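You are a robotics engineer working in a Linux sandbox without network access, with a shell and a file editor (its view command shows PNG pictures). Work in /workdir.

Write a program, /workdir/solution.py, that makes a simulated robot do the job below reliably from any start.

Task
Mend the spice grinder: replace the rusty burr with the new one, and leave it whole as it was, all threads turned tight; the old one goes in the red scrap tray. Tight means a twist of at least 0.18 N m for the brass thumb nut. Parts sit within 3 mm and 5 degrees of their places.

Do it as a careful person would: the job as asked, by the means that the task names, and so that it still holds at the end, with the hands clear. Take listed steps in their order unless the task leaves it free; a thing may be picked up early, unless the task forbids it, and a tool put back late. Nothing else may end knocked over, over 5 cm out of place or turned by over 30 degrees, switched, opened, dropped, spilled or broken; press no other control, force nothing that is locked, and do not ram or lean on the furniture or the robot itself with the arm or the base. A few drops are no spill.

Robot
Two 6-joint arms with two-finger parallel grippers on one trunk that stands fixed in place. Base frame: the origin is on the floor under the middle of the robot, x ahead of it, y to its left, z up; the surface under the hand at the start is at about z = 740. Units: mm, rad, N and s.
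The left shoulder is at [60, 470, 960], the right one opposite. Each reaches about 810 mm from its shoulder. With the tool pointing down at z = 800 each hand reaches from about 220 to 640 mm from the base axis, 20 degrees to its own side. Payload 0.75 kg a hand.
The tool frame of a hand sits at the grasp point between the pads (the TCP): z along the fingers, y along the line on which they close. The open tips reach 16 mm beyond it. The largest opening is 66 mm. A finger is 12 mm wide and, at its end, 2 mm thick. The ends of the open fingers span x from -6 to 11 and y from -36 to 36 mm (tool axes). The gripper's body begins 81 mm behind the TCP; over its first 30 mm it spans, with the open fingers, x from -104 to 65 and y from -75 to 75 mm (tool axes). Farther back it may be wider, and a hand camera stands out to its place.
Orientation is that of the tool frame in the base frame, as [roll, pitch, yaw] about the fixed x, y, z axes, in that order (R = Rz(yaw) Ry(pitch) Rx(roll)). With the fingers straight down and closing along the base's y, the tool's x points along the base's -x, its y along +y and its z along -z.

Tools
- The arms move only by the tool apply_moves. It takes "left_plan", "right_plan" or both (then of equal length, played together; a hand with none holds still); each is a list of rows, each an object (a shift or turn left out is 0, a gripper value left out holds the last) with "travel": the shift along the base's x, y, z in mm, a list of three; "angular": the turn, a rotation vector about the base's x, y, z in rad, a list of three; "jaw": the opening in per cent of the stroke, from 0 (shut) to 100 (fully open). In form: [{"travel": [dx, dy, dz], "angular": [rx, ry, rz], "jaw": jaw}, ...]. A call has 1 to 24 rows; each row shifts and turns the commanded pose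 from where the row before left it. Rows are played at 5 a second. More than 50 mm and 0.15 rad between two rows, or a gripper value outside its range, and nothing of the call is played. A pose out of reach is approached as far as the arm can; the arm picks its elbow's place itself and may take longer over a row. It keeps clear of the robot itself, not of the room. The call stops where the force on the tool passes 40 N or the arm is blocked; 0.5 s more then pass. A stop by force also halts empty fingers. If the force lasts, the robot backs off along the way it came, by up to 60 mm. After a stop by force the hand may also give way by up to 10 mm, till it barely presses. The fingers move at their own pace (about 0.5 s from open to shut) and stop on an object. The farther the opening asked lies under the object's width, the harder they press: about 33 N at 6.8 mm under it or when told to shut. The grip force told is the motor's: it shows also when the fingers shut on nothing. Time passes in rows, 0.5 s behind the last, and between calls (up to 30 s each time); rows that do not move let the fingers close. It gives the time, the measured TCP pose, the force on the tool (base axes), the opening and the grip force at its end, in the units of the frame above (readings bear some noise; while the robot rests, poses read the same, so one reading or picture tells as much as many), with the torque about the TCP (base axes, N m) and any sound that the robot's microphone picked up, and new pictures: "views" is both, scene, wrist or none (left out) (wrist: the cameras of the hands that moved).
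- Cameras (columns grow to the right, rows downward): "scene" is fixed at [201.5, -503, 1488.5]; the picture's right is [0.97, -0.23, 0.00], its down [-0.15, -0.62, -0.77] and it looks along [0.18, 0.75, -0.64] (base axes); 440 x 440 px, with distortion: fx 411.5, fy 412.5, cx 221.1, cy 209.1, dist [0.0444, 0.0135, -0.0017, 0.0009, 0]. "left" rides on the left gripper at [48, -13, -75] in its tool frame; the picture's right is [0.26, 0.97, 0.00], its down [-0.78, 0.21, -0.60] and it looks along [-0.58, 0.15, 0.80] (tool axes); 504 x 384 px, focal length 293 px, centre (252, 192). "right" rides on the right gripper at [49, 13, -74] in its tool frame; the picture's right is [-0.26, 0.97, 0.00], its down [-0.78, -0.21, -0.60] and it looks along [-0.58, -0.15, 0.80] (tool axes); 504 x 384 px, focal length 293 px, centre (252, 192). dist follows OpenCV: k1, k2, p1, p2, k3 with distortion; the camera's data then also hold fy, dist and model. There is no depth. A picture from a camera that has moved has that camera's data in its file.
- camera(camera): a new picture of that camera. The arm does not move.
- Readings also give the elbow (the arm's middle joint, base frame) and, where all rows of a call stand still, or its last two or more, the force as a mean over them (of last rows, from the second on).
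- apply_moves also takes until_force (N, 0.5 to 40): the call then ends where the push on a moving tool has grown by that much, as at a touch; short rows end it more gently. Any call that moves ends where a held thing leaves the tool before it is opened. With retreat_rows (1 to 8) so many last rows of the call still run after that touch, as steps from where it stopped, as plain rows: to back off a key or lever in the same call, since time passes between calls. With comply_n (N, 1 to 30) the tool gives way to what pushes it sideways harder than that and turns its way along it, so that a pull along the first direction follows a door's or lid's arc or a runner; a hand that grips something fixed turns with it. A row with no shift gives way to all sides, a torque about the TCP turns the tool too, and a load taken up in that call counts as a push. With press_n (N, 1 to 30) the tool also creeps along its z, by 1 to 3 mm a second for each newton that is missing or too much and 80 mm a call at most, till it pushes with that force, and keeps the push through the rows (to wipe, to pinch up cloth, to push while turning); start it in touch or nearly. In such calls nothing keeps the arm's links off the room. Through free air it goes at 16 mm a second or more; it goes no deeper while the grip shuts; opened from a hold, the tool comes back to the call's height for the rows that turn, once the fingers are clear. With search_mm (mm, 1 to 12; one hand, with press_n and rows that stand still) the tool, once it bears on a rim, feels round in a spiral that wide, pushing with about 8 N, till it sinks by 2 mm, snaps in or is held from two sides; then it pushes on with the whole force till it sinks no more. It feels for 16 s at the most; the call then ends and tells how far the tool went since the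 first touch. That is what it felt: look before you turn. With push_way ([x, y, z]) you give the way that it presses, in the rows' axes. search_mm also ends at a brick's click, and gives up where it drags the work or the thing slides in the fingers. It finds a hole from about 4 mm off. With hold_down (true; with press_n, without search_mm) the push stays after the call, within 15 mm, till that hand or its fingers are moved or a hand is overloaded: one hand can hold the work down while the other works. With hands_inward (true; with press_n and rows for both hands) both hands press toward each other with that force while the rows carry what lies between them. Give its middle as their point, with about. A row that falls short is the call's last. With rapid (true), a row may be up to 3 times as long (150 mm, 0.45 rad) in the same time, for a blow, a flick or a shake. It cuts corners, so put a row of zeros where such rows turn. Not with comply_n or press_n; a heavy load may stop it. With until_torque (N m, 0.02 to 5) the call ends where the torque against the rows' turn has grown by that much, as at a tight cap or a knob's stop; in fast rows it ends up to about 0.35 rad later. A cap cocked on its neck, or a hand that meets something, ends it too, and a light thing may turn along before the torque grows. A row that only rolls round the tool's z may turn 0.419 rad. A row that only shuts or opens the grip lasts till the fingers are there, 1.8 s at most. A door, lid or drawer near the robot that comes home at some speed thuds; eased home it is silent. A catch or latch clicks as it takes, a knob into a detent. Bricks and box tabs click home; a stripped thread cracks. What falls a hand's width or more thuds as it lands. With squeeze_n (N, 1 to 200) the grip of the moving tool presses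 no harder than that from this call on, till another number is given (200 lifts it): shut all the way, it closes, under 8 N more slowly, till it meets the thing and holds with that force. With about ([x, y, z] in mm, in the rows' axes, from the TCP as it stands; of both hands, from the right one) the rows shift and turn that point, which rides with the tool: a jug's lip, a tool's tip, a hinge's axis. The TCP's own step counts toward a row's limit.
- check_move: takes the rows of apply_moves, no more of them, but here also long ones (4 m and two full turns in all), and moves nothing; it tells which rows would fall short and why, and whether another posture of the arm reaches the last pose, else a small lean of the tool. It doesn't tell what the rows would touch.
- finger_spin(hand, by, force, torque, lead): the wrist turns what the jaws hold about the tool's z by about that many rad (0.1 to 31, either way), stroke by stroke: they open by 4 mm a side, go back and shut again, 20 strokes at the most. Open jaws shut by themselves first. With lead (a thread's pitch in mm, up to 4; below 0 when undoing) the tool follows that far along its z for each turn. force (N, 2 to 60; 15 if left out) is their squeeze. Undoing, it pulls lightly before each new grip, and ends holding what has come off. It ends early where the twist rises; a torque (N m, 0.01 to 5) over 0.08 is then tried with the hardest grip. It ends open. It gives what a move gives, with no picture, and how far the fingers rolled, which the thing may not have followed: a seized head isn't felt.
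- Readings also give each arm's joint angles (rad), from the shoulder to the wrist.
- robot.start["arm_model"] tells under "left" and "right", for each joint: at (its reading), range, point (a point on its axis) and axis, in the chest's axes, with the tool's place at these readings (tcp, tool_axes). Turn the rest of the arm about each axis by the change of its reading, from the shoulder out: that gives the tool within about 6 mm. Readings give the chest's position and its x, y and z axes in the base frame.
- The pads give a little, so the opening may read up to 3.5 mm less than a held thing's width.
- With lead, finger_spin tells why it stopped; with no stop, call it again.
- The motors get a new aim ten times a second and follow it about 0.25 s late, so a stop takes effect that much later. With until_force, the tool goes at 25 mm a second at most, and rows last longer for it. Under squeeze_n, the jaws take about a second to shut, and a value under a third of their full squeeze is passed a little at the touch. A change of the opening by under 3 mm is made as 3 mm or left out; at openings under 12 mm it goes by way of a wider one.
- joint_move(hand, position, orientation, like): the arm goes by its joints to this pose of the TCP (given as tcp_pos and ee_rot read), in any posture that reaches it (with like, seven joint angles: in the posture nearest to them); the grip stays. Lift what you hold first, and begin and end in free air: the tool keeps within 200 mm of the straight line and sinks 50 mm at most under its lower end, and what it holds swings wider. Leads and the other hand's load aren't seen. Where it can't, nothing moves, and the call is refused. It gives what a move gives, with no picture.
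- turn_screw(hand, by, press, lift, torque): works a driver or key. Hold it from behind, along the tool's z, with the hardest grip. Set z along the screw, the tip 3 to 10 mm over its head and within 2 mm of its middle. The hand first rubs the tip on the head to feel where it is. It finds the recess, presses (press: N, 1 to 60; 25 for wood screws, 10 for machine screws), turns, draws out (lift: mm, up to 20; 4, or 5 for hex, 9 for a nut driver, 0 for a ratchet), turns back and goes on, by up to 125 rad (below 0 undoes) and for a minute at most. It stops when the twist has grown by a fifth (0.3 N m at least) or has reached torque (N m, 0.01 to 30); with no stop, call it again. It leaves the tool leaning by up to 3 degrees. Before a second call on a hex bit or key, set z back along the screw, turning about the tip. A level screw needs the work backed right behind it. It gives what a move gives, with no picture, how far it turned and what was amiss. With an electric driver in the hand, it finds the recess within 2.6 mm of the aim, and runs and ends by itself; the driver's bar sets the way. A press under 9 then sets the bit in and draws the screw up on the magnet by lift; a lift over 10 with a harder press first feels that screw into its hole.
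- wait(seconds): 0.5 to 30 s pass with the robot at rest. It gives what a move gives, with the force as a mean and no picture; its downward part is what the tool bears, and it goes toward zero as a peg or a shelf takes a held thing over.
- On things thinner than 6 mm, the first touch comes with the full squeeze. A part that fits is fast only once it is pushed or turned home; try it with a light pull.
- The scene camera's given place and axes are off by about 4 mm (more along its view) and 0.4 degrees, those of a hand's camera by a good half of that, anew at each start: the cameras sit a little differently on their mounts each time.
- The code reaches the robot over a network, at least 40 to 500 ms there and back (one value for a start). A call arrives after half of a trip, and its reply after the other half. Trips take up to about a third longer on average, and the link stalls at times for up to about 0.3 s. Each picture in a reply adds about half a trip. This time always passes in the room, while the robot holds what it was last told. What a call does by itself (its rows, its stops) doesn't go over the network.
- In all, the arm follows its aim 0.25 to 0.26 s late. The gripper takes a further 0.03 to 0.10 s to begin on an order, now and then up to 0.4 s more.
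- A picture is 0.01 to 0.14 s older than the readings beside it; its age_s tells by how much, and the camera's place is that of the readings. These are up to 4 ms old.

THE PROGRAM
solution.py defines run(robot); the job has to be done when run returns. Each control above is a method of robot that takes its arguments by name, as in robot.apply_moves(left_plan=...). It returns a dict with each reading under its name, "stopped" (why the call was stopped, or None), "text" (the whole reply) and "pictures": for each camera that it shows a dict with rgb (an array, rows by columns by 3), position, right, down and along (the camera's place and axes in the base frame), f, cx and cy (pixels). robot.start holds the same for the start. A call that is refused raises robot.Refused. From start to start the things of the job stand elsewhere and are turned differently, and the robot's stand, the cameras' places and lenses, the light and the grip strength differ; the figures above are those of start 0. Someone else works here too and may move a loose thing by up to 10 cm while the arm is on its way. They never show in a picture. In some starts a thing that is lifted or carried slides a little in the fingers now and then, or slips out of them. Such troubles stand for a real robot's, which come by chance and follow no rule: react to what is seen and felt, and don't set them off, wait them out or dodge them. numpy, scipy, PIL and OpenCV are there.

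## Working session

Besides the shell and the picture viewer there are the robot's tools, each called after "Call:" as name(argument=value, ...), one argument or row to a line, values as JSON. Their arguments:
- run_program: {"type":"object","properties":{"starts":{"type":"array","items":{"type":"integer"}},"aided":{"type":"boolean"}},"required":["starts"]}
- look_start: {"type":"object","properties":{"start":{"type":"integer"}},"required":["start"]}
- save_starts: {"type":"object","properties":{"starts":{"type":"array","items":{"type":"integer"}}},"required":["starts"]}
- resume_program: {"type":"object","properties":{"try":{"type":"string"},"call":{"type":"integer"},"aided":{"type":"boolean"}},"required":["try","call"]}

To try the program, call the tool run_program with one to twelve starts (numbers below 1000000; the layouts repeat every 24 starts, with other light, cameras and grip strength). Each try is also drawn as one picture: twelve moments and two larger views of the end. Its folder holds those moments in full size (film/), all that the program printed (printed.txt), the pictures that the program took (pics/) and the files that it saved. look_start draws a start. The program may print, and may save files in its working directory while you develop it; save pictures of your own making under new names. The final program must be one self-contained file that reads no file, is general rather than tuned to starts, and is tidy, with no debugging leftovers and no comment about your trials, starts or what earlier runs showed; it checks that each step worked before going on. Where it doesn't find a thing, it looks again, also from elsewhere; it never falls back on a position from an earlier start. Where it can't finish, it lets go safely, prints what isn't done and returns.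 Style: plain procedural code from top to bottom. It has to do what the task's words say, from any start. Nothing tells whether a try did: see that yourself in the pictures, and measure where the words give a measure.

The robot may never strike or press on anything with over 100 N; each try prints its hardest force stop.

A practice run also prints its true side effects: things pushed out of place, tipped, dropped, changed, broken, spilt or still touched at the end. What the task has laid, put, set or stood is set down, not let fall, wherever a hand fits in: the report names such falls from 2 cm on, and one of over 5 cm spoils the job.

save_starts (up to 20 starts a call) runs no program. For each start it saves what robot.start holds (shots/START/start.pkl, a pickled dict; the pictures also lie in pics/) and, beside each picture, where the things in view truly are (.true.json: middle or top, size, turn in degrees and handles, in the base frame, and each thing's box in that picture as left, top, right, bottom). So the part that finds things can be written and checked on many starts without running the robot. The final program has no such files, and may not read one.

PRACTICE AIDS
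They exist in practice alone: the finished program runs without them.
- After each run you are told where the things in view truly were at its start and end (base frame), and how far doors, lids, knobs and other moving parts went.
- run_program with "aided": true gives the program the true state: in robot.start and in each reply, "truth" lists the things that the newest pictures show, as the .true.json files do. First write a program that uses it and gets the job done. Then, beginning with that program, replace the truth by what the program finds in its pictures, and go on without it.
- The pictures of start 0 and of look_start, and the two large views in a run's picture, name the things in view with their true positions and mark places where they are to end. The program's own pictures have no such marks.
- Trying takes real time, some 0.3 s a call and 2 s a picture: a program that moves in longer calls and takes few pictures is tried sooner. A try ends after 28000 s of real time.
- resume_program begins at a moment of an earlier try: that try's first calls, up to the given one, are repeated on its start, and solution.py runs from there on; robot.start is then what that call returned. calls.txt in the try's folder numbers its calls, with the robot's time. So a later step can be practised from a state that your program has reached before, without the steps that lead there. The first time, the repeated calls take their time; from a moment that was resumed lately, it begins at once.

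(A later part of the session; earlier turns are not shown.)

View /workdir/pics/m0.png

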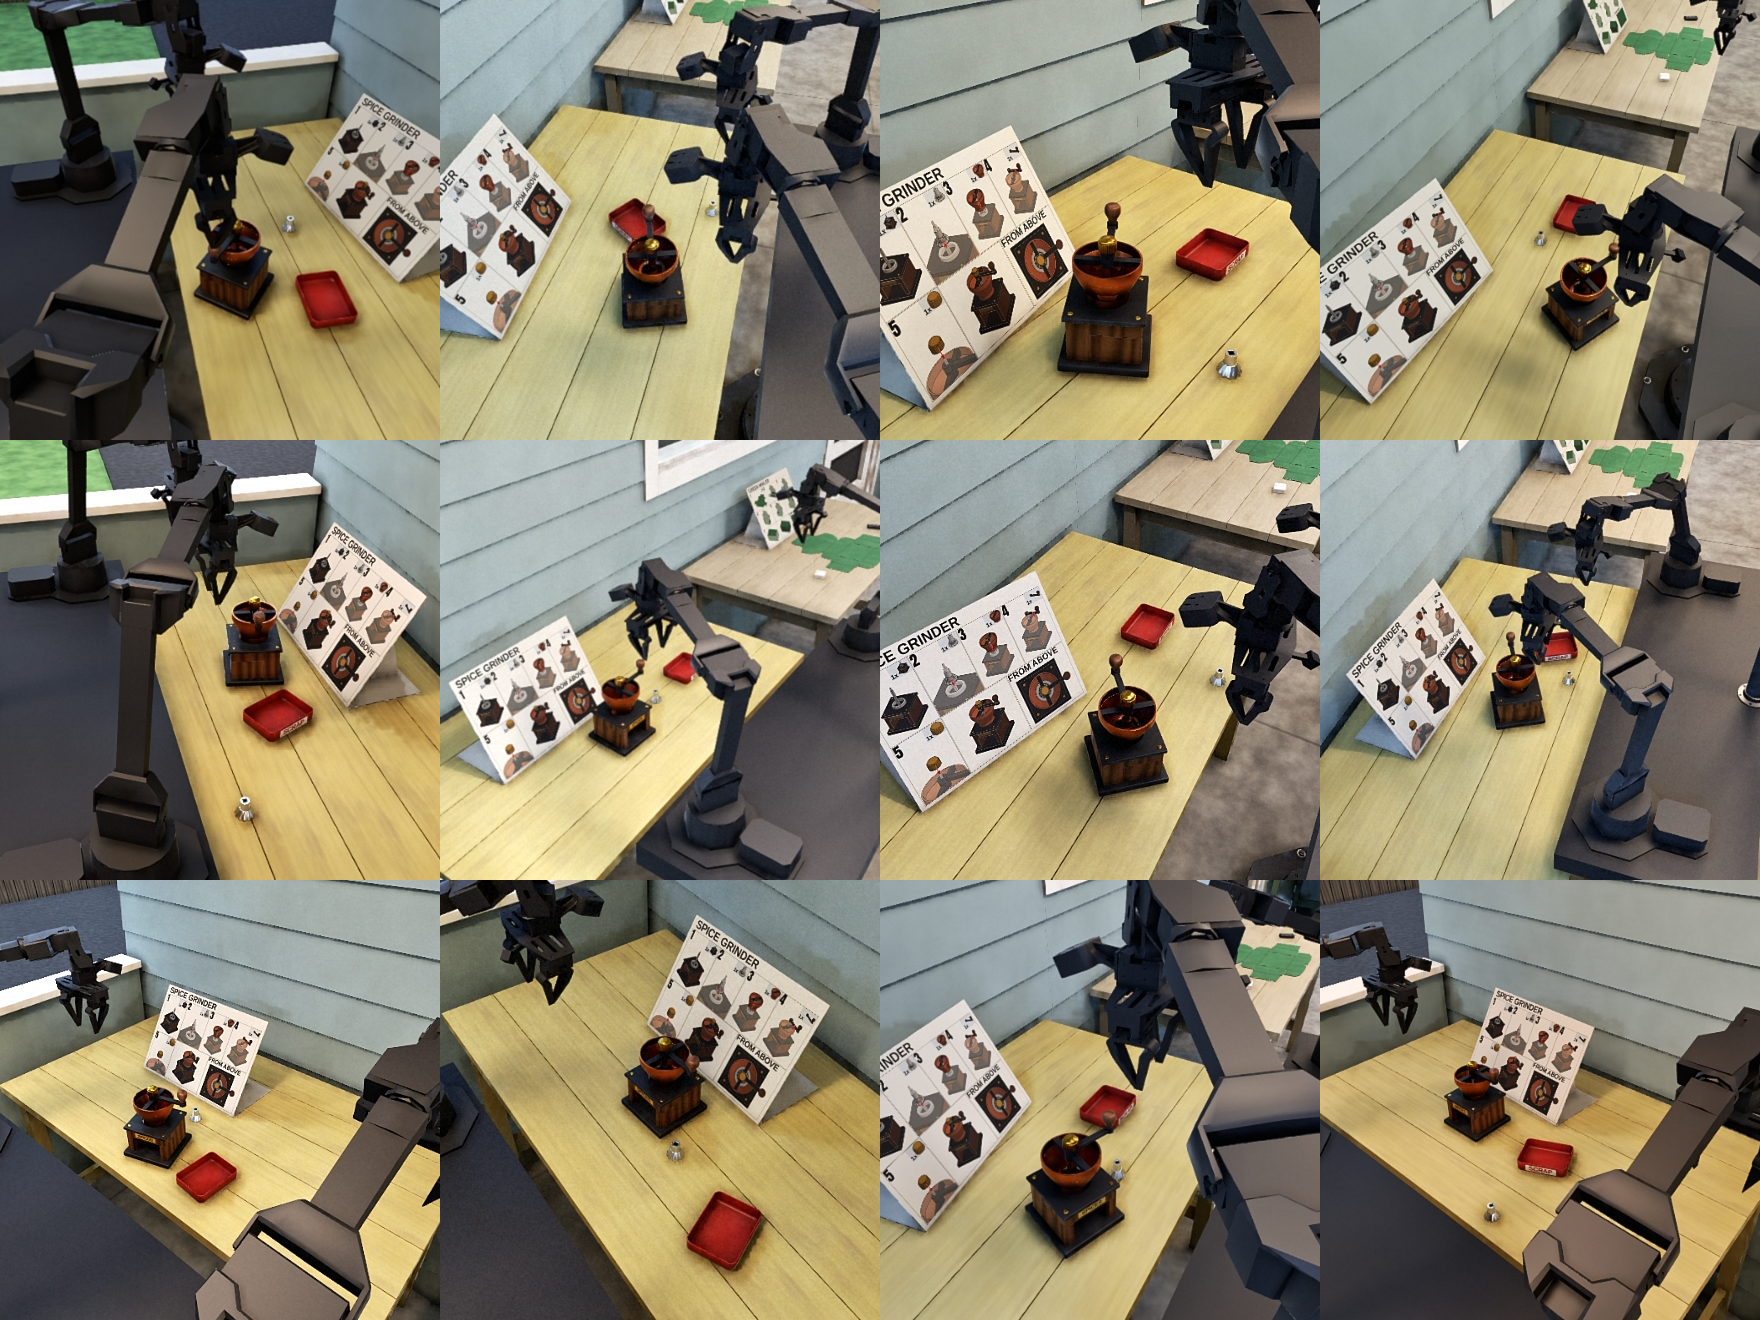

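View /workdir/pics/m1.png

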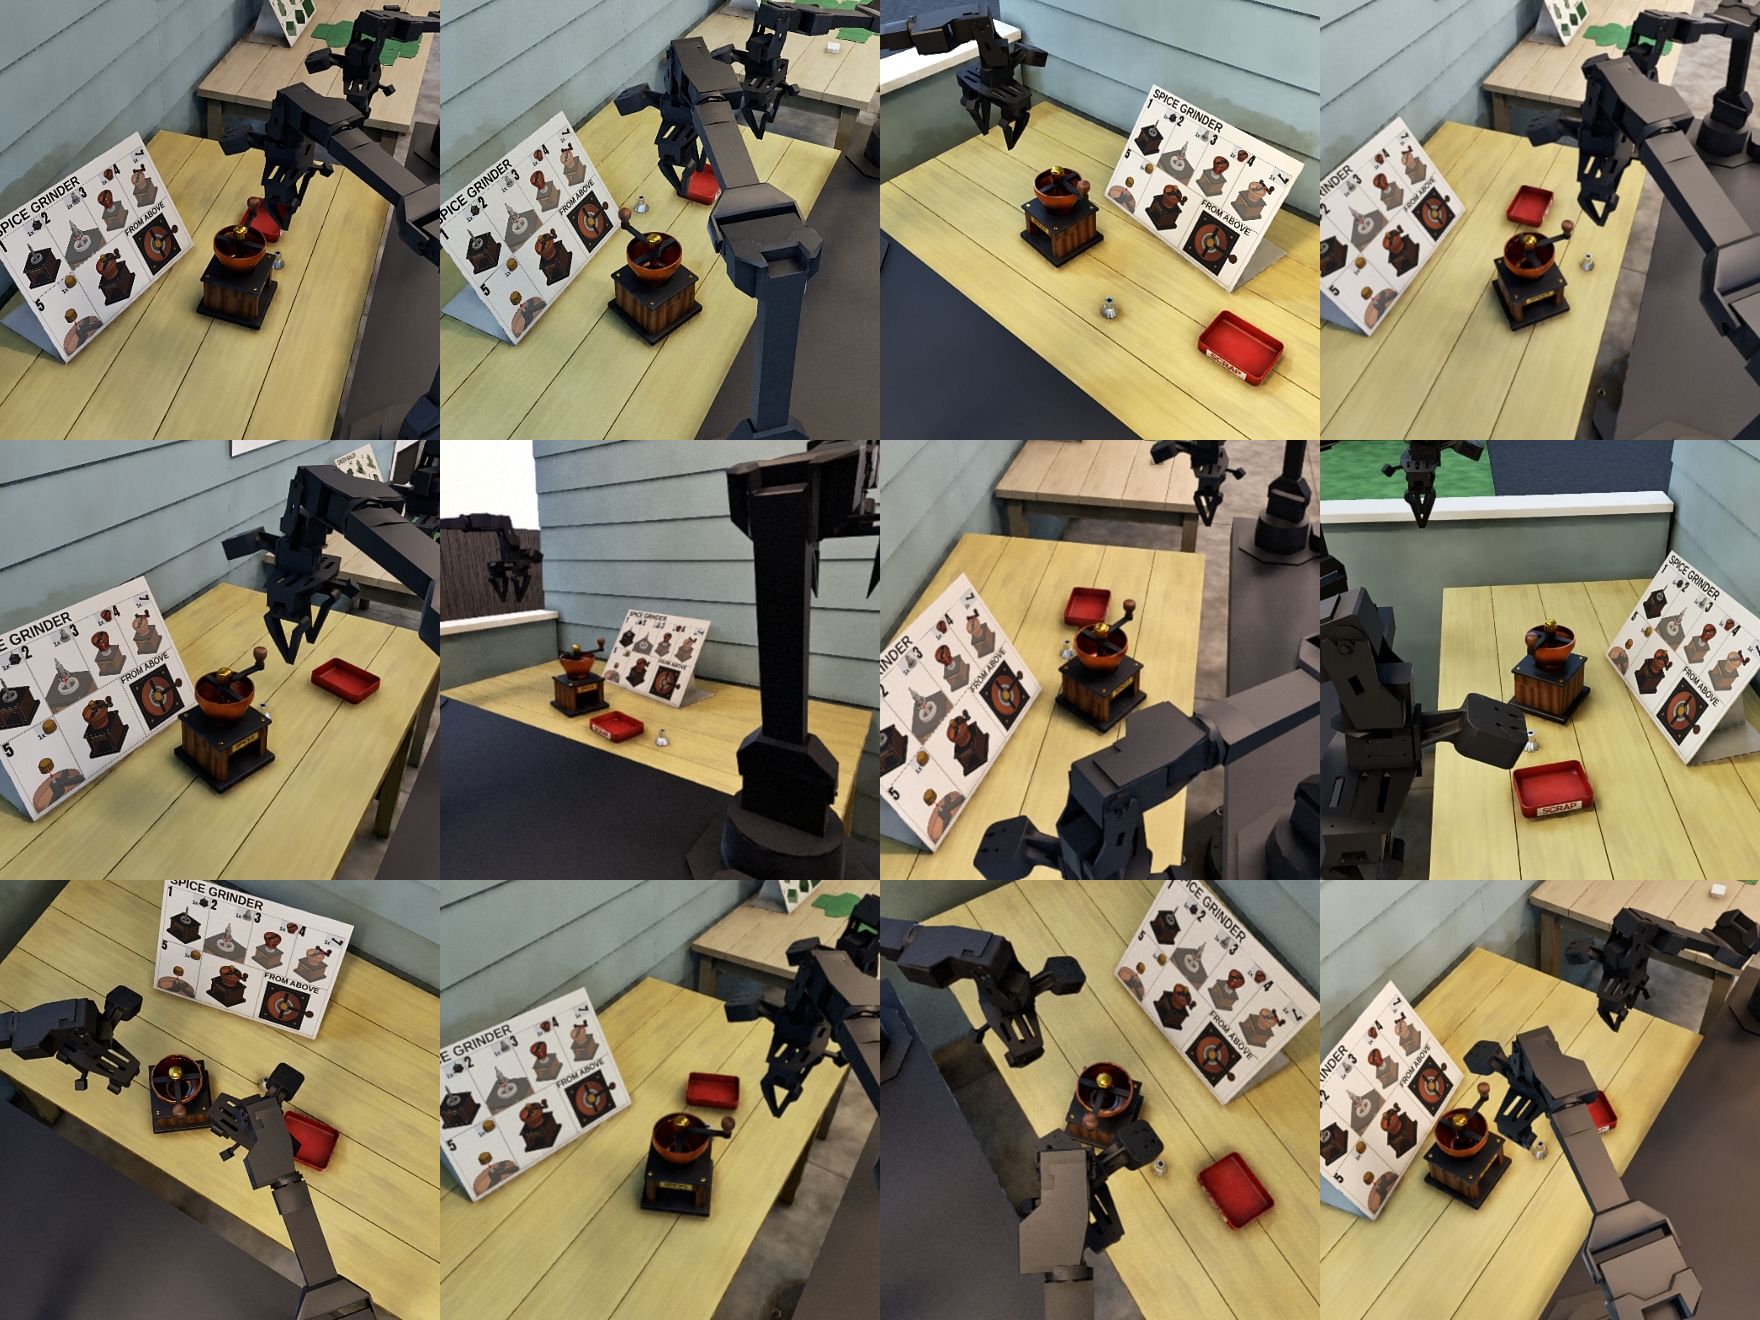

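```bash
cd /workdir; cat > solution.py <<'E'
import numpy as np, pickle
from scipy.spatial.transform import Rotation as Rot
def pose(r,h):
    return np.array(r[h+'_tcp_pos'],float), Rot.from_euler('xyz',r[h+'_ee_rot'])
def run(robot):
    log=[robot.start]
    r=robot.start
    print(r.keys()); print(r.get('truth'))
    def go(h,p,R,views='wrist',jaw=None):
        nonlocal r
        p0,R0=pose(r,h)
        d=np.array(p)-p0; w=(R*R0.inv()).as_rotvec()
        n=int(max(1,np.ceil(np.linalg.norm(d)/30),np.ceil(np.linalg.norm(w)/0.12)))
        row={'travel':list(d/n),'angular':list(w/n)}
        if jaw is not None: row['jaw']=jaw
        r=robot.apply_moves(**{h+'_plan':[row]*n},views=views)
        log.append(r)
        p1,R1=pose(r,h)
        print('goal',p,'got',p1,'err',np.round(p1-p,1),np.round(np.degrees((R1*R.inv()).as_rotvec()),2),r['stopped'],r['t'])
    D=Rot.from_matrix(np.diag([-1.,1,-1]))
    def ori(yaw,pitch=0): return Rot.from_euler('z',yaw,degrees=True)*Rot.from_euler('y',-pitch,degrees=True)*D
    go('right',[300,-300,1100],ori(0),'none')
    print(r['text'])
    go('left',[480,230,1080],ori(0,15))
    go('left',[560,170,1000],ori(0,15))
    go('left',[560,60,1000],ori(0,25))
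    go('left',[450,150,1080],ori(-45,0))
    go('left',[340,110,1020],ori(-45,0))
    go('left',[362,90,985],ori(-45,0))
    go('left',[362,90,985],ori(0,0))
    go('left',[362,90,985],ori(45,0))
    go('left',[362,90,1050],ori(-45,0))
    go('left',[280,200,1000],ori(-50,20))
    go('left',[290,190,920],ori(-50,45))
    print(r['text'])
    print(r.keys())
    print(robot.check_move(left_plan=[{'travel':[300,-300,0]}]))
    pickle.dump(log,open('log.pkl','wb'))
E
```

```text
(no output)
```

Call:
run_program(
  starts=[0],
  aided=true,
)

```text
start 0: the program ran to its end; ended at 25 s after 13 calls; force stops 0; side effects: none; picture: runs/004_start0/film.png
truly, at the start (base frame, mm): spice grinder base middle [362.0, 90.0, 838.0], turned -132.0 degrees; new burr middle [557.0, 253.0, 758.0], turned 128.0 degrees; copper hopper middle [362.0, 90.0, 876.0], turned -132.0 degrees; grinder crank middle [333.0, 58.0, 933.0], turned -132.0 degrees; brass thumb nut middle [362.0, 90.0, 934.0], turned -132.0 degrees; rusty burr middle [362.0, 90.0, 858.0], turned -132.0 degrees; scrap top [544.0, 2.0, 744.0], turned 86.0 degrees; red scrap tray middle [544.0, 2.0, 755.0], turned 86.0 degrees
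truly, at the end (base frame, mm): spice grinder base middle [362.0, 90.0, 838.0], turned -132.0 degrees; new burr middle [557.0, 253.0, 758.0], turned 128.0 degrees; copper hopper middle [362.0, 90.0, 876.0], turned -132.0 degrees; grinder crank middle [333.0, 58.0, 933.0], turned -132.0 degrees; brass thumb nut middle [362.0, 90.0, 934.0], turned -132.0 degrees; red scrap tray middle [544.0, 2.0, 755.0], turned 86.0 degrees
, -0.04]
left_width: 65.9
left_grip_force: 0.0
left_joint angles: [0.874, -0.211, 0.0, 2.522, -0.208, 0.026, 0.213]
left_elbow: [57.1, 474.0, 1266.0]
right_tcp_pos: [301.3, -300.8, 1102.5]
right_ee_rot: [3.136, -0.007, 3.136]
right_wrist_force: [1.5, 0.8, 0.7]
right_moment: [-0.03, -0.02, -0.04]
right_width: 65.9
right_grip_force: 0.1
right_joint angles: [0.606, -0.204, 0.0, 1.655, 0.009, 1.695, 0.611]
right_elbow: [58.1, -471.1, 1266.1]
left joints allow a turn about the tool's z of: [4.712, -3.491]
chest position: [-0.1, 0.1, 960.0]
chest axes: [[1.0, 0.0, 0.0], [0.0, 1.0, 0.0], [0.0, 0.0, 1.0]]
dict_keys(['stopped', 'text', 't', 'left_tcp_pos', 'left_ee_rot', 'left_wrist_force', 'left_moment', 'left_width', 'left_grip_force', 'left_joint angles', 'left_elbow', 'right_tcp_pos', 'right_ee_rot', 'right_wrist_force', 'right_moment', 'right_width', 'right_grip_force', 'right_joint angles', 'right_elbow', "left joints allow a turn about the tool's z of", 'chest position', 'chest axes', 'truth', 'pictures'])
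{'stopped': None, 'text': 'left hand would fall short: row 1 (row 1: joint 2 at its end (1 is at the shoulder); short by 43.0 mm and 0.0 rad; no clear posture reaches the last pose from here)', 'left hand would fall short': 'row 1 (row 1: joint 2 at its end (1 is at the shoulder); short by 43.0 mm and 0.0 rad; no clear posture reaches the last pose from here)', 'truth': [{'name': 'spice grinder base', 'centre': [362.0, 90.0, 838.0], 'size': [140.0, 140.0, 196.0], 'yaw': -132.0, 'tilt': 0, 'foot_top_z': [740.0, 936.0]}, {'name': 'new burr', 'centre': [557.0, 253.0, 758.0], 'size': [36.0, 36.0, 36.0], 'yaw': 128.0, 'tilt': 0, 'foot_top_z': [740.0, 776.0]}, {'name': 'copper hopper', 'centre': [362.0, 90.0, 876.0], 'size': [103.0, 106.0, 72.0], 'yaw': -132.0, 'tilt': 0, 'foot_top_z': [840.0, 912.0]}, {'name': 'grinder crank', 'centre': [333.0, 58.0, 933.0], 'size': [109.0, 26.0, 42.0], 'yaw': -132.0, 'tilt': 0, 'foot_top_z': [912.0, 954.0]}, {'name': 'brass thumb nut', 'centre': [362.0, 90.0, 934.0], 'size': [26.0, 26.0, 21.0], 'yaw': -132.0, 'tilt': 0, 'foot_top_z': [924.0, 945.0]}, {'name': 'rusty burr', 'centre': [362.0, 90.0, 858.0], 'size': [36.0, 36.0, 36.0], 'yaw': -132.0, 'tilt': 0, 'foot_top_z': [840.0, 876.0]}, {'name': 'scrap', 'top': [544.0, 2.0, 744.0], 'size': [124.0, 94.0], 'yaw': 86.0}, {'name': 'red scrap tray', 'centre': [544.0, 2.0, 755.0], 'size': [130.0, 100.0, 30.0], 'yaw': 86.0, 'tilt': 0, 'foot_top_z': [740.0, 770.0]}], 'pictures': {}}
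```

```bash
cd /workdir/runs/004_start0; ls . pics film; head -c 4500 printed.txt | grep -v "^\[{" ; cat calls.txt | cut -c1-200; grep goal printed.txt
```

```text
.:
calls.txt
film
film.png
log.pkl
pics
printed.txt
solution.py

film:
00_0s.png
01_0s.png
02_6s.png
03_6s.png
04_12s.png
05_12s.png
06_18s.png
07_18s.png
08_23s.png
09_23s.png
10_25s.png
11_25s.png

pics:
000_left.json
000_left.png
000_right.json
000_right.png
000_scene.json
000_scene.png
002_left.json
002_left.png
003_left.json
003_left.png
005_left.json
005_left.png
006_left.json
006_left.png
007_left.json
007_left.png
009_left.json
009_left.png
010_left.json
010_left.png
011_left.json
011_left.png
013_left.json
013_left.png
014_left.json
014_left.png
016_left.json
016_left.png
dict_keys(['stopped', 'text', 't', 'left_tcp_pos', 'left_ee_rot', 'left_wrist_force', 'left_moment', 'left_width', 'left_grip_force', 'left_joint angles', 'left_elbow', 'right_tcp_pos', 'right_ee_rot', 'right_wrist_force', 'right_moment', 'right_width', 'right_grip_force', 'right_joint angles', 'right_elbow', 'chest position', 'chest axes', 'truth', 'pictures', 'arm_model'])
goal [300, -300, 1100] got [ 302.9 -299.5 1103.3] err [2.9 0.5 3.3] [ 0.32  0.17 -0.32] None 2.2
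t: 2.2
left_tcp_pos: [289.3, 205.4, 1116.6]
left_ee_rot: [3.128, -0.012, -3.141]
left_wrist_force: [0.5, -0.1, -0.7]
left_moment: [0.0, 0.03, 0.04]
left_width: 65.9
left_grip_force: 0.0
left_joint angles: [0.857, -0.002, 0.0, 1.382, 0.0, 1.778, 0.857]
left_elbow: [98.9, 425.0, 1259.9]
right_tcp_pos: [302.9, -299.5, 1103.3]
right_ee_rot: [3.136, -0.003, 3.136]
right_wrist_force: [1.9, 1.5, 1.2]
right_moment: [-0.01, -0.04, -0.02]
right_width: 65.9
right_grip_force: 0.0
right_joint angles: [0.607, -0.199, 0.0, 1.646, 0.007, 1.695, 0.614]
right_elbow: [59.1, -471.1, 1266.0]
right joints allow a turn about the tool's z of: [2.443, -3.665]
chest position: [-0.1, 0.1, 960.0]
chest axes: [[1.0, 0.0, 0.0], [0.0, 1.0, 0.0], [0.0, 0.0, 1.0]]
goal [480, 230, 1080] got [ 474.7  229.5 1075.6] err [-5.3 -0.5 -4.4] [-0.08  1.08 -0.4 ] None 4.3
goal [560, 170, 1000] got [ 562.9  176.2 1000.1] err [2.9 6.2 0.1] [-0.09 -0.13  0.41] None 6.1
goal [560, 60, 1000] got [ 561.6  111.4 1000. ] err [ 1.6 51.4  0. ] [ 0.37  4.43 -0.35] None 7.5
goal [450, 150, 1080] got [ 452.8  145.4 1071.7] err [ 2.8 -4.6 -8.3] [-0.04  1.56  1.03] None 10.1
goal [340, 110, 1020] got [ 338.   111.  1026.3] err [-2.   1.   6.3] [-0.3  -0.59 -0.87] None 11.9
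goal [362, 90, 985] got [355.2  93.3 989.7] err [-6.8  3.3  4.7] [ 0.19 -0.35 -0.3 ] None 13.1
goal [362, 90, 985] got [363.7  89.1 985.3] err [ 1.7 -0.9  0.3] [ 0.89 -0.92 -0.08] None 15.3
goal [362, 90, 985] got [363.3  89.5 985.3] err [ 1.3 -0.5  0.3] [ 1.04 -0.75  0.01] None 17.6
goal [362, 90, 1050] got [ 362.1   88.3 1048.5] err [ 0.1 -1.7 -1.5] [0.65 2.34 0.76] None 21.2
goal [280, 200, 1000] got [ 281.6  198.9 1003.7] err [ 1.6 -1.1  3.7] [-0.03  0.22 -0.3 ] None 23.0
goal [290, 190, 920] got [292.2 193.9 924.9] err [2.2 3.9 4.9] [-0.87 -0.71  0.27] None 24.7
t: 24.7
left_tcp_pos: [292.2, 193.9, 924.9]
left_ee_rot: [3.142, 0.805, 2.274]
left_wrist_force: [0.3, -0.6, 0.6]
left_moment: [0.02, 0.01, -0.04]
left_width: 65.9
left_grip_force: 0.0
left_joint angles: [0.874, -0.211, 0.0, 2.522, -0.208, 0.026, 0.213]
left_elbow: [57.1, 474.0, 1266.0]
right_tcp_pos: [301.3, -300.8, 1102.5]
right_ee_rot: [3.136, -0.007, 3.136]
right_wrist_force: [1.5, 0.8, 0.7]
right_moment: [-0.03, -0.02, -0.04]
right_width: 65.9
right_grip_force: 0.1
right_joint angles: [0.606, -0.204, 0.0, 1.655, 0.009, 1.695, 0.611]
right_elbow: [58.1, -471.1, 1266.1]
left joints allow a turn about the tool's z of: [4.712, -3.491]
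chest position: [-0.1, 0.1, 960.0]
chest axes: [[1.0, 0.0, 0.0], [0.0, 1.0, 0.0], [0.0, 0.0, 1.0]]
dict_keys(['stopped', 'text', 't', 'left_tcp_pos', 'left_ee_rot', 'left_wrist_force', 'left_moment', 'left_width', 'left_grip_force', 'left_joint angles', 'left_elbow', 'right_tcp_pos', 'right_ee_rot', 'right_wrist_force', 'right_moment', 'right_width', 'right_grip_force', 'right_joint angles', 'right_elbow', "left joints allow a turn about the tool's z of", 'chest position', 'che
1 2.2 s apply_moves
2 4.3 s apply_moves
3 6.1 s apply_moves
4 7.5 s apply_moves
5 10.1 s apply_moves
6 11.9 s apply_moves
7 13.1 s apply_moves
8 15.3 s apply_moves
9 17.6 s apply_moves
10 21.2 s apply_moves
11 23.0 s apply_moves
12 24.7 s apply_moves
13 25.0 s check_move
goal [300, -300, 1100] got [ 302.9 -299.5 1103.3] err [2.9 0.5 3.3] [ 0.32  0.17 -0.32] None 2.2
goal [480, 230, 1080] got [ 474.7  229.5 1075.6] err [-5.3 -0.5 -4.4] [-0.08  1.08 -0.4 ] None 4.3
goal [560, 170, 1000] got [ 562.9  176.2 1000.1] err [2.9 6.2 0.1] [-0.09 -0.13  0.41] None 6.1
goal [560, 60, 1000] got [ 561.6  111.4 1000. ] err [ 1.6 51.4  0. ] [ 0.37  4.43 -0.35] None 7.5
goal [450, 150, 1080] got [ 452.8  145.4 1071.7] err [ 2.8 -4.6 -8.3] [-0.04  1.56  1.03] None 10.1
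goal [340, 110, 1020] got [ 338.   111.  1026.3] err [-2.   1.   6.3] [-0.3  -0.59 -0.87] None 11.9
goal [362, 90, 985] got [355.2  93.3 989.7] err [-6.8  3.3  4.7] [ 0.19 -0.35 -0.3 ] None 13.1
goal [362, 90, 985] got [363.7  89.1 985.3] err [ 1.7 -0.9  0.3] [ 0.89 -0.92 -0.08] None 15.3
goal [362, 90, 985] got [363.3  89.5 985.3] err [ 1.3 -0.5  0.3] [ 1.04 -0.75  0.01] None 17.6
goal [362, 90, 1050] got [ 362.1   88.3 1048.5] err [ 0.1 -1.7 -1.5] [0.65 2.34 0.76] None 21.2
goal [280, 200, 1000] got [ 281.6  198.9 1003.7] err [ 1.6 -1.1  3.7] [-0.03  0.22 -0.3 ] None 23.0
goal [290, 190, 920] got [292.2 193.9 924.9] err [2.2 3.9 4.9] [-0.87 -0.71  0.27] None 24.7
```

```bash
cd /workdir; cat > mont.py <<'E'
import sys,glob
from PIL import Image, ImageDraw
out=sys.argv[1]; cols=int(sys.argv[2]); sc=float(sys.argv[3]); fs=sys.argv[4:]
ims=[Image.open(f).convert('RGB') for f in fs]
w=int(max(i.width for i in ims)*sc);h=int(max(i.height for i in ims)*sc)
W=Image.new('RGB',(w*cols,h*((len(ims)+cols-1)//cols)))
for j,(i,f) in enumerate(zip(ims,fs)):
    i=i.resize((int(i.width*sc),int(i.height*sc)),Image.LANCZOS)
    ImageDraw.Draw(i).text((3,3),f.split('/')[-1],fill=(0,255,255))
    W.paste(i,(w*(j%cols),h*(j//cols)))
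W.save(out)
E
python3 mont.py pics/m.png 3 1 $(ls runs/004_start0/pics/*left.png)
```

```text
(no output)
```

View /workdir/pics/m.png

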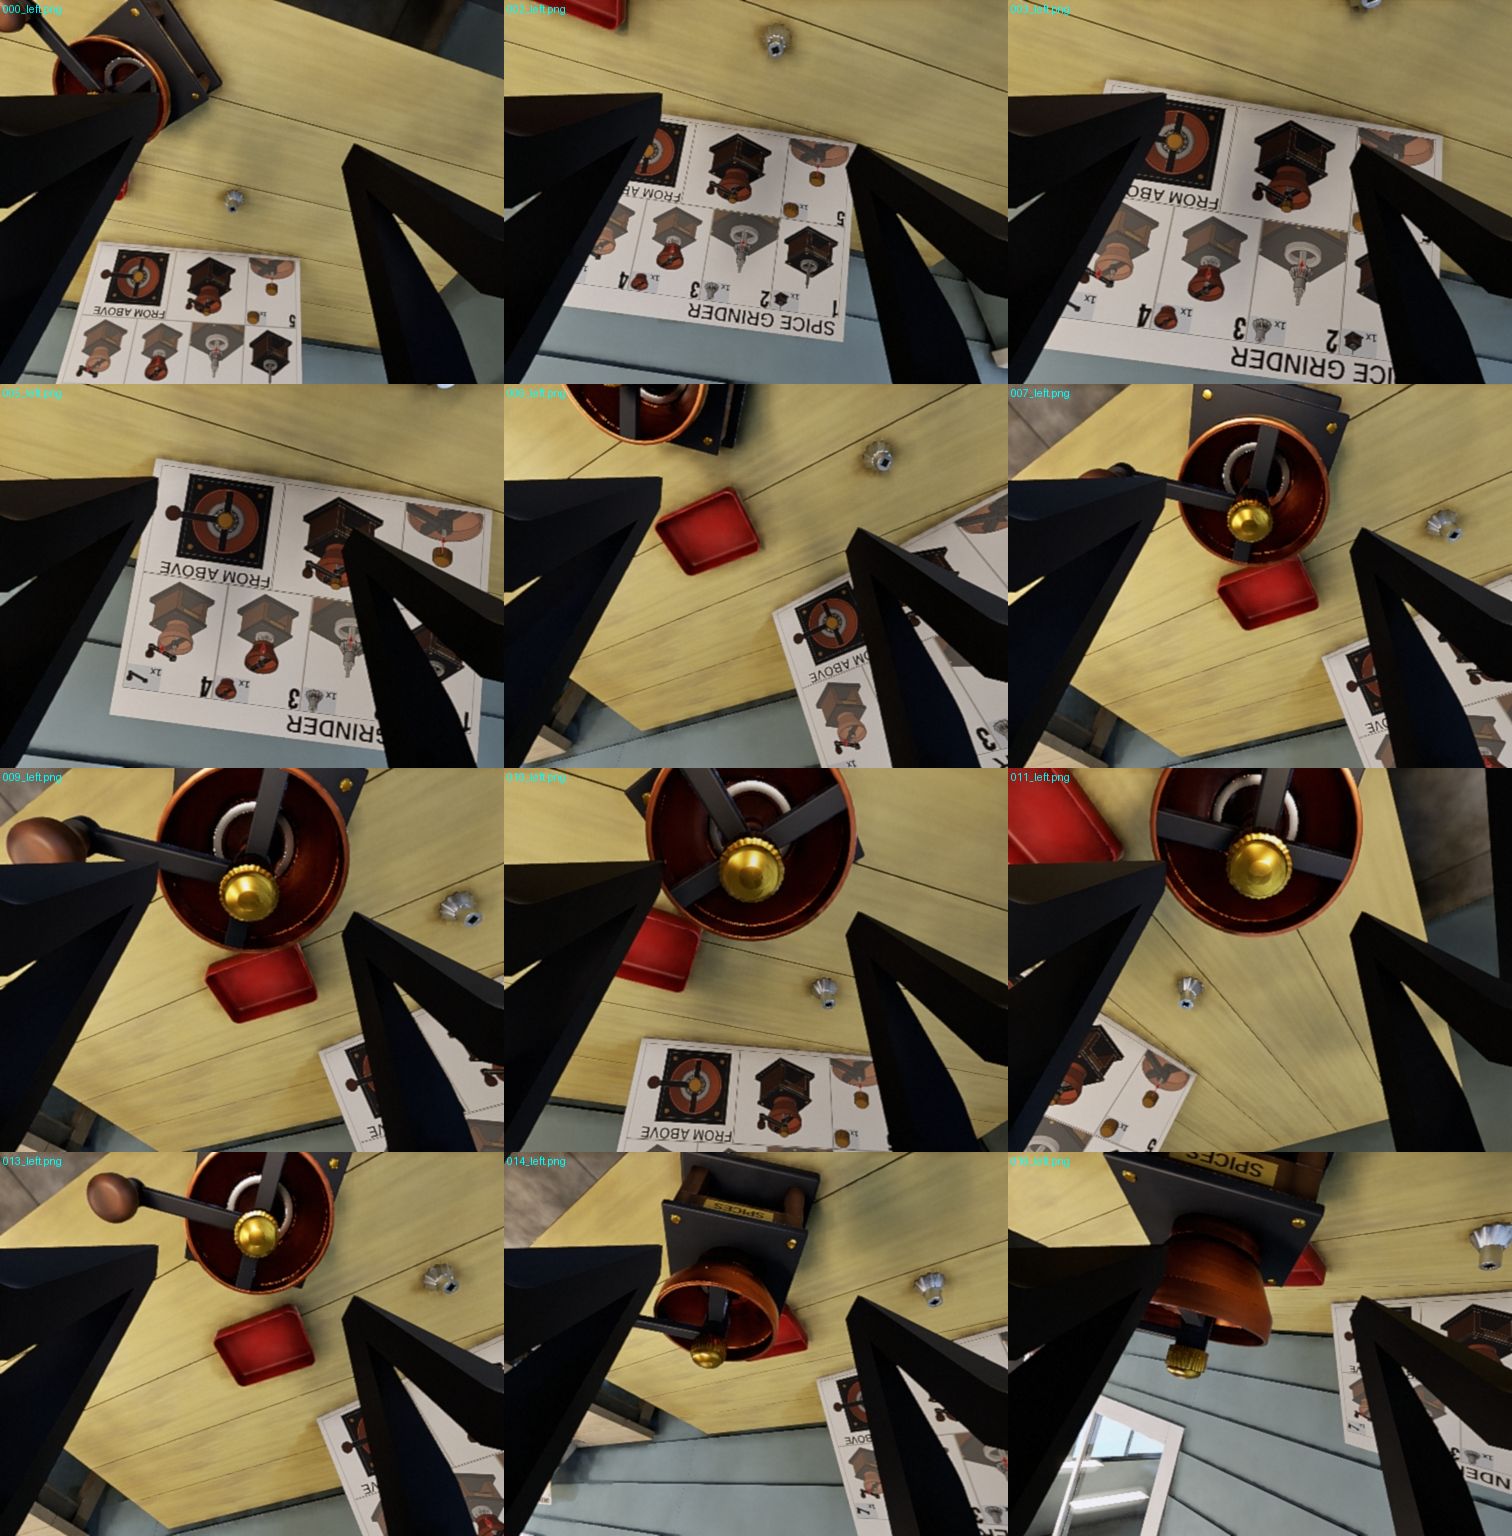

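```bash
cd /workdir; python3 - <<'E'
from PIL import Image
a=Image.open('runs/004_start0/pics/003_left.png').rotate(180).crop((50,0,504,320)).resize((908,640),Image.LANCZOS)
b=Image.open('runs/004_start0/pics/005_left.png').rotate(180).crop((0,0,404,320)).resize((808,640),Image.LANCZOS)
c=Image.open('runs/004_start0/pics/016_left.png').rotate(180).crop((0,130,404,384)).resize((1010,635),Image.LANCZOS)
d=Image.open('runs/004_start0/pics/014_left.png').rotate(180).crop((160,150,390,384)).resize((690,702),Image.LANCZOS)
W=Image.new('RGB',(1716,1340));W.paste(a,(0,0));W.paste(b,(908,0));W.paste(c,(0,640));W.paste(d,(1010,640));W.save('pics/m.png')
E
```

```text
(no output)
```

View /workdir/pics/m.png

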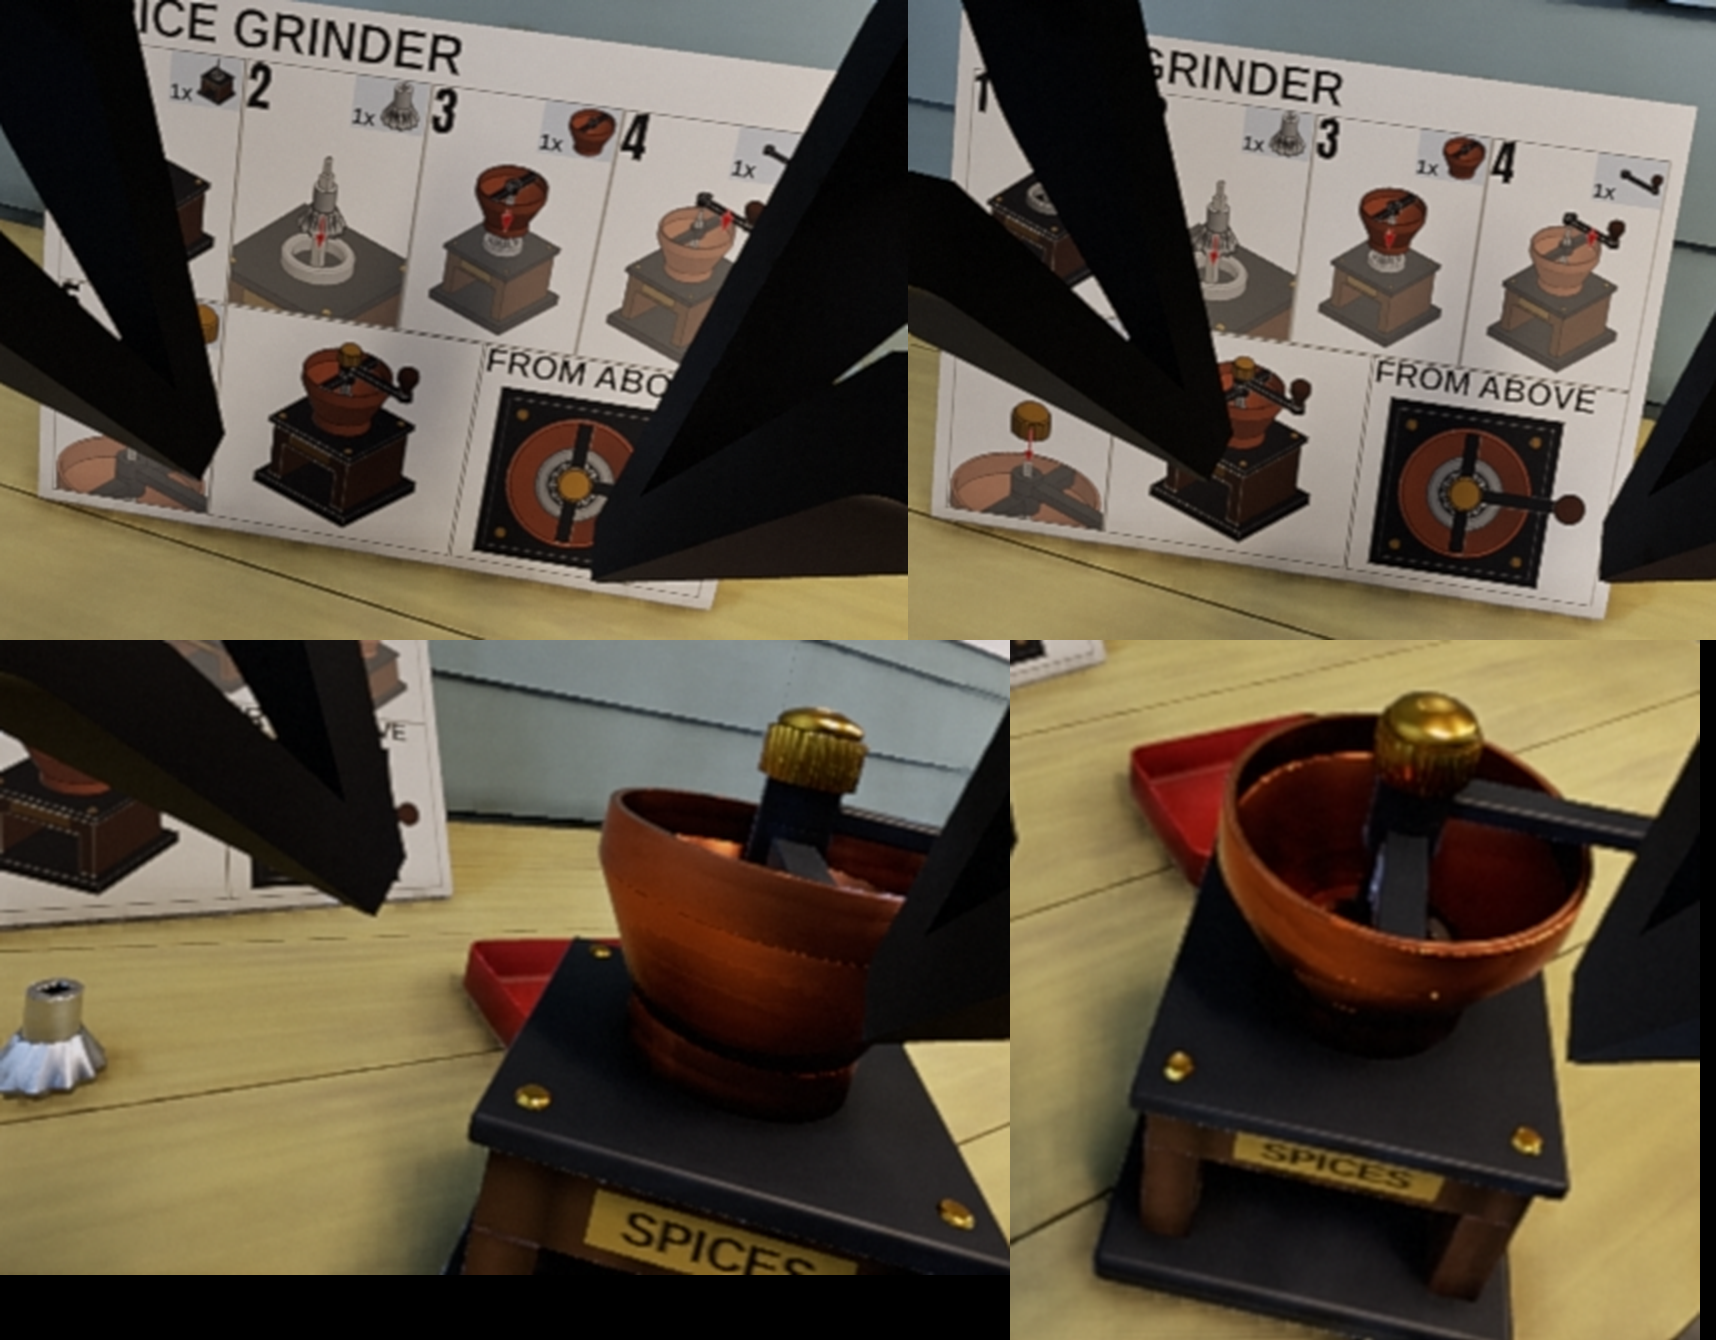

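```bash
cd /workdir; cat > solution.py <<'E'
import numpy as np, pickle
from scipy.spatial.transform import Rotation as Rot
def pose(r,h):
    return np.array(r[h+'_tcp_pos'],float), Rot.from_euler('xyz',r[h+'_ee_rot'])
def run(robot):
    log=[robot.start]
    r=robot.start
    T={t['name']:t for t in r['truth']}
    G=np.array(T['spice grinder base']['centre']); G[2]=840
    cmd={h:pose(r,h) for h in ('left','right')}
    def go(h,p,R,views='wrist',jaw=None,step=30):
        nonlocal r
        p0,R0=cmd[h]
        d=np.array(p)-p0; w=(R*R0.inv()).as_rotvec()
        n=int(max(1,np.ceil(np.linalg.norm(d)/step),np.ceil(np.linalg.norm(w)/0.12)))
        row={'travel':list(d/n),'angular':list(w/n)}
        if jaw is not None: row['jaw']=jaw
        r=robot.apply_moves(**{h+'_plan':[row]*n},views=views)
        cmd[h]=(np.array(p,float),R)
        r['cmd']=cmd[h][0].copy(),R.as_matrix()
        log.append(r)
        p1,R1=pose(r,h)
        print('goal',np.round(p,1),'err',np.round(p1-p,1),np.round(np.degrees((R1*R.inv()).as_rotvec()),2),r['stopped'],r['t'],r[h+'_wrist_force'])
    D=Rot.from_matrix(np.diag([-1.,1,-1]))
    def ori(yaw,pitch=0): return Rot.from_euler('z',yaw,degrees=True)*Rot.from_euler('y',-pitch,degrees=True)*D
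    go('right',[300,-300,1100],ori(0),'none')
    P=np.array([300,150,1020.])
    go('left',P,ori(-45),'none')
    for i in range(3): go('left',P,ori(-45),'none')
    for ax in range(3):
        for s in [1]*6+[-1]*8:
            P=P+np.eye(3)[ax]*s*1.5
            go('left',P,ori(-45),'none')
    print('views')
    for yaw,pitch,dist in [(-45,0,300),(-45,-20,260),(0,-20,260),(0,0,260),(40,-10,260),(-90,-10,260),(-90,10,260),(-130,0,260),(-130,-20,280),(-90,25,260),(-45,25,260),(-45,35,220),(-10,25,260),(-45,-30,280),(-45,-10,330)]:
        R=ori(yaw,pitch)
        v=np.array([-0.58,0.15,0.80])-0.25*np.array([-0.78,0.21,-0.60]); v/=np.linalg.norm(v)
        cam=G-R.apply(v)*dist
        p=cam-R.apply([48,-13,-75])
        go('left',p,R)
    pickle.dump(log,open('log.pkl','wb'))
E
```

```text
(no output)
```

Call:
run_program(
  starts=[10],
  aided=true,
)

```text
start 10: the program ran to its end; ended at 70 s after 62 calls; force stops 0; side effects: none; picture: runs/005_start10/film.png
truly, at the start (base frame, mm): spice grinder base middle [418.0, 193.0, 838.0], turned -111.0 degrees; new burr middle [399.0, 55.0, 758.0], turned -125.0 degrees; copper hopper middle [418.0, 193.0, 876.0], turned -111.0 degrees; grinder crank middle [402.0, 152.0, 933.0], turned -111.0 degrees; brass thumb nut middle [418.0, 193.0, 934.0], turned -111.0 degrees; rusty burr middle [418.0, 193.0, 858.0], turned -111.0 degrees; scrap top [520.0, -120.0, 744.0], turned -90.0 degrees; red scrap tray middle [520.0, -120.0, 755.0], turned -90.0 degrees
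truly, at the end (base frame, mm): spice grinder base middle [418.0, 193.0, 838.0], turned -111.0 degrees; new burr middle [399.0, 55.0, 758.0], turned -125.0 degrees; copper hopper middle [418.0, 193.0, 876.0], turned -111.0 degrees; grinder crank middle [402.0, 152.0, 933.0], turned -111.0 degrees; brass thumb nut middle [418.0, 193.0, 934.0], turned -111.0 degrees; rusty burr middle [418.0, 193.0, 858.0], turned -111.0 degrees
1] [0.06 0.92 0.11] None 32.1 [-1.1, 1.9, -0.7]
goal [ 297.  147. 1026.] err [-1.6  5.3 -3.8] [0.14 1.   0.11] None 32.9 [-0.9, 1.6, -0.5]
goal [ 297.   147.  1027.5] err [-1.4  5.1 -3.7] [0.14 1.   0.11] None 33.7 [-1.3, 2.6, -1.3]
goal [ 297.  147. 1029.] err [-1.4  4.9 -3.2] [0.06 0.92 0.11] None 34.5 [-1.5, 1.9, -1.2]
goal [ 297.   147.  1027.5] err [-1.1  4.4 -1.5] [-0.02  0.83  0.11] None 35.4 [-0.8, 0.9, -0.9]
goal [ 297.  147. 1026.] err [-0.6  3.3 -0.2] [-0.23  0.63  0.1 ] None 36.2 [-0.6, 1.0, 0.8]
goal [ 297.   147.  1024.5] err [-0.3  2.8  1.3] [-0.35  0.67  0.1 ] None 37.0 [0.2, 0.6, 0.3]
goal [ 297.  147. 1023.] err [0.3 2.3 2.7] [-0.59  0.43  0.1 ] None 37.8 [0.1, 0.4, 0.4]
goal [ 297.   147.  1021.5] err [0.5 1.9 3.7] [-0.63  0.39  0.1 ] None 38.6 [0.0, -0.2, 1.1]
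goal [ 297.  147. 1020.] err [0.3 2.  3.1] [-0.63  0.39  0.1 ] None 39.4 [-0.6, -0.5, 1.5]
goal [ 297.   147.  1018.5] err [0.7 1.7 3.2] [-0.71  0.31  0.1 ] None 40.3 [0.0, -0.7, 0.7]
goal [ 297.  147. 1017.] err [0.5 1.9 2.8] [-0.63  0.39  0.1 ] None 41.1 [0.1, -0.2, 1.4]
views
goal [ 361.7  227.5 1041.8] err [-1.7  0.4 -9.8] [0.42 1.85 0.23] None 42.5 [0.3, -0.6, -1.4]
goal [ 417.   177.6 1011.8] err [-1.1  4.2 -3.3] [-0.41  1.3   0.32] None 43.8 [-2.3, 3.5, -1.5]
goal [ 428.1  181.4 1011.8] err [  0.9  -0.3 -11.4] [ 0.3   1.03 -0.55] None 45.8 [4.7, -2.8, 1.0]
goal [ 368.8  181.4 1004.9] err [ 1.1  0.6 -5.9] [ 0.21  0.69 -0.21] None 47.1 [2.5, -1.6, 1.1]
goal [ 410.3  171.3 1010.9] err [-4.2  2.4 -3.4] [ 0.76 -0.15 -0.69] None 49.0 [-3.9, 2.5, -1.0]
goal [ 406.4  212.8 1010.9] err [ 0.8  1.9 -8.2] [0.36 2.06 0.78] None 53.5 [2.3, -1.5, 0.3]
goal [406.4 270.1 993.8] err [ 0.3  0.9 -4.8] [ 0.6   2.18 -0.19] None 54.8 [1.6, -0.2, -0.1]
goal [ 440.7  238.2 1004.9] err [-3.3  5.1 -4. ] [0.69 2.45 0.57] None 56.6 [-1.7, 1.4, -1.9]
goal [ 401.6  194.5 1031.7] err [-2.1  2.2 -9.9] [1.14 2.76 0.11] None 58.0 [-1.3, 1.1, -0.3]
goal [406.4 307.3 968.6] err [-0.5  0.5 -3.5] [-0.1   1.9  -0.59] None 60.7 [2.0, -0.5, 0.4]
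goal [329.  265.6 968.6] err [-1.6  1.3 -1.9] [-0.49  1.17 -0.55] None 62.7 [0.9, -0.3, 0.1]
goal [340.7 259.2 925.2] err [-4.6  0.5  2.4] [-0.51  0.66 -0.99] None 63.8 [0.5, 0.0, 0.9]
goal [303.4 201.4 968.6] err [-2.5  6.4 -3.1] [ 0.24  0.27 -0.72] None 65.7 [-1.0, 2.3, -0.5]
goal [ 438.5  153.3 1027.1] err [-24.1   8.1 -12.6] [-4.03 -6.91  5.2 ] None 68.1 [-2.7, 3.1, -1.4]
goal [ 380.8  204.4 1079.1] err [-20.9   6.9 -14.4] [-4.92 -5.01  5.34] None 69.7 [1.7, -2.2, 1.2]
```

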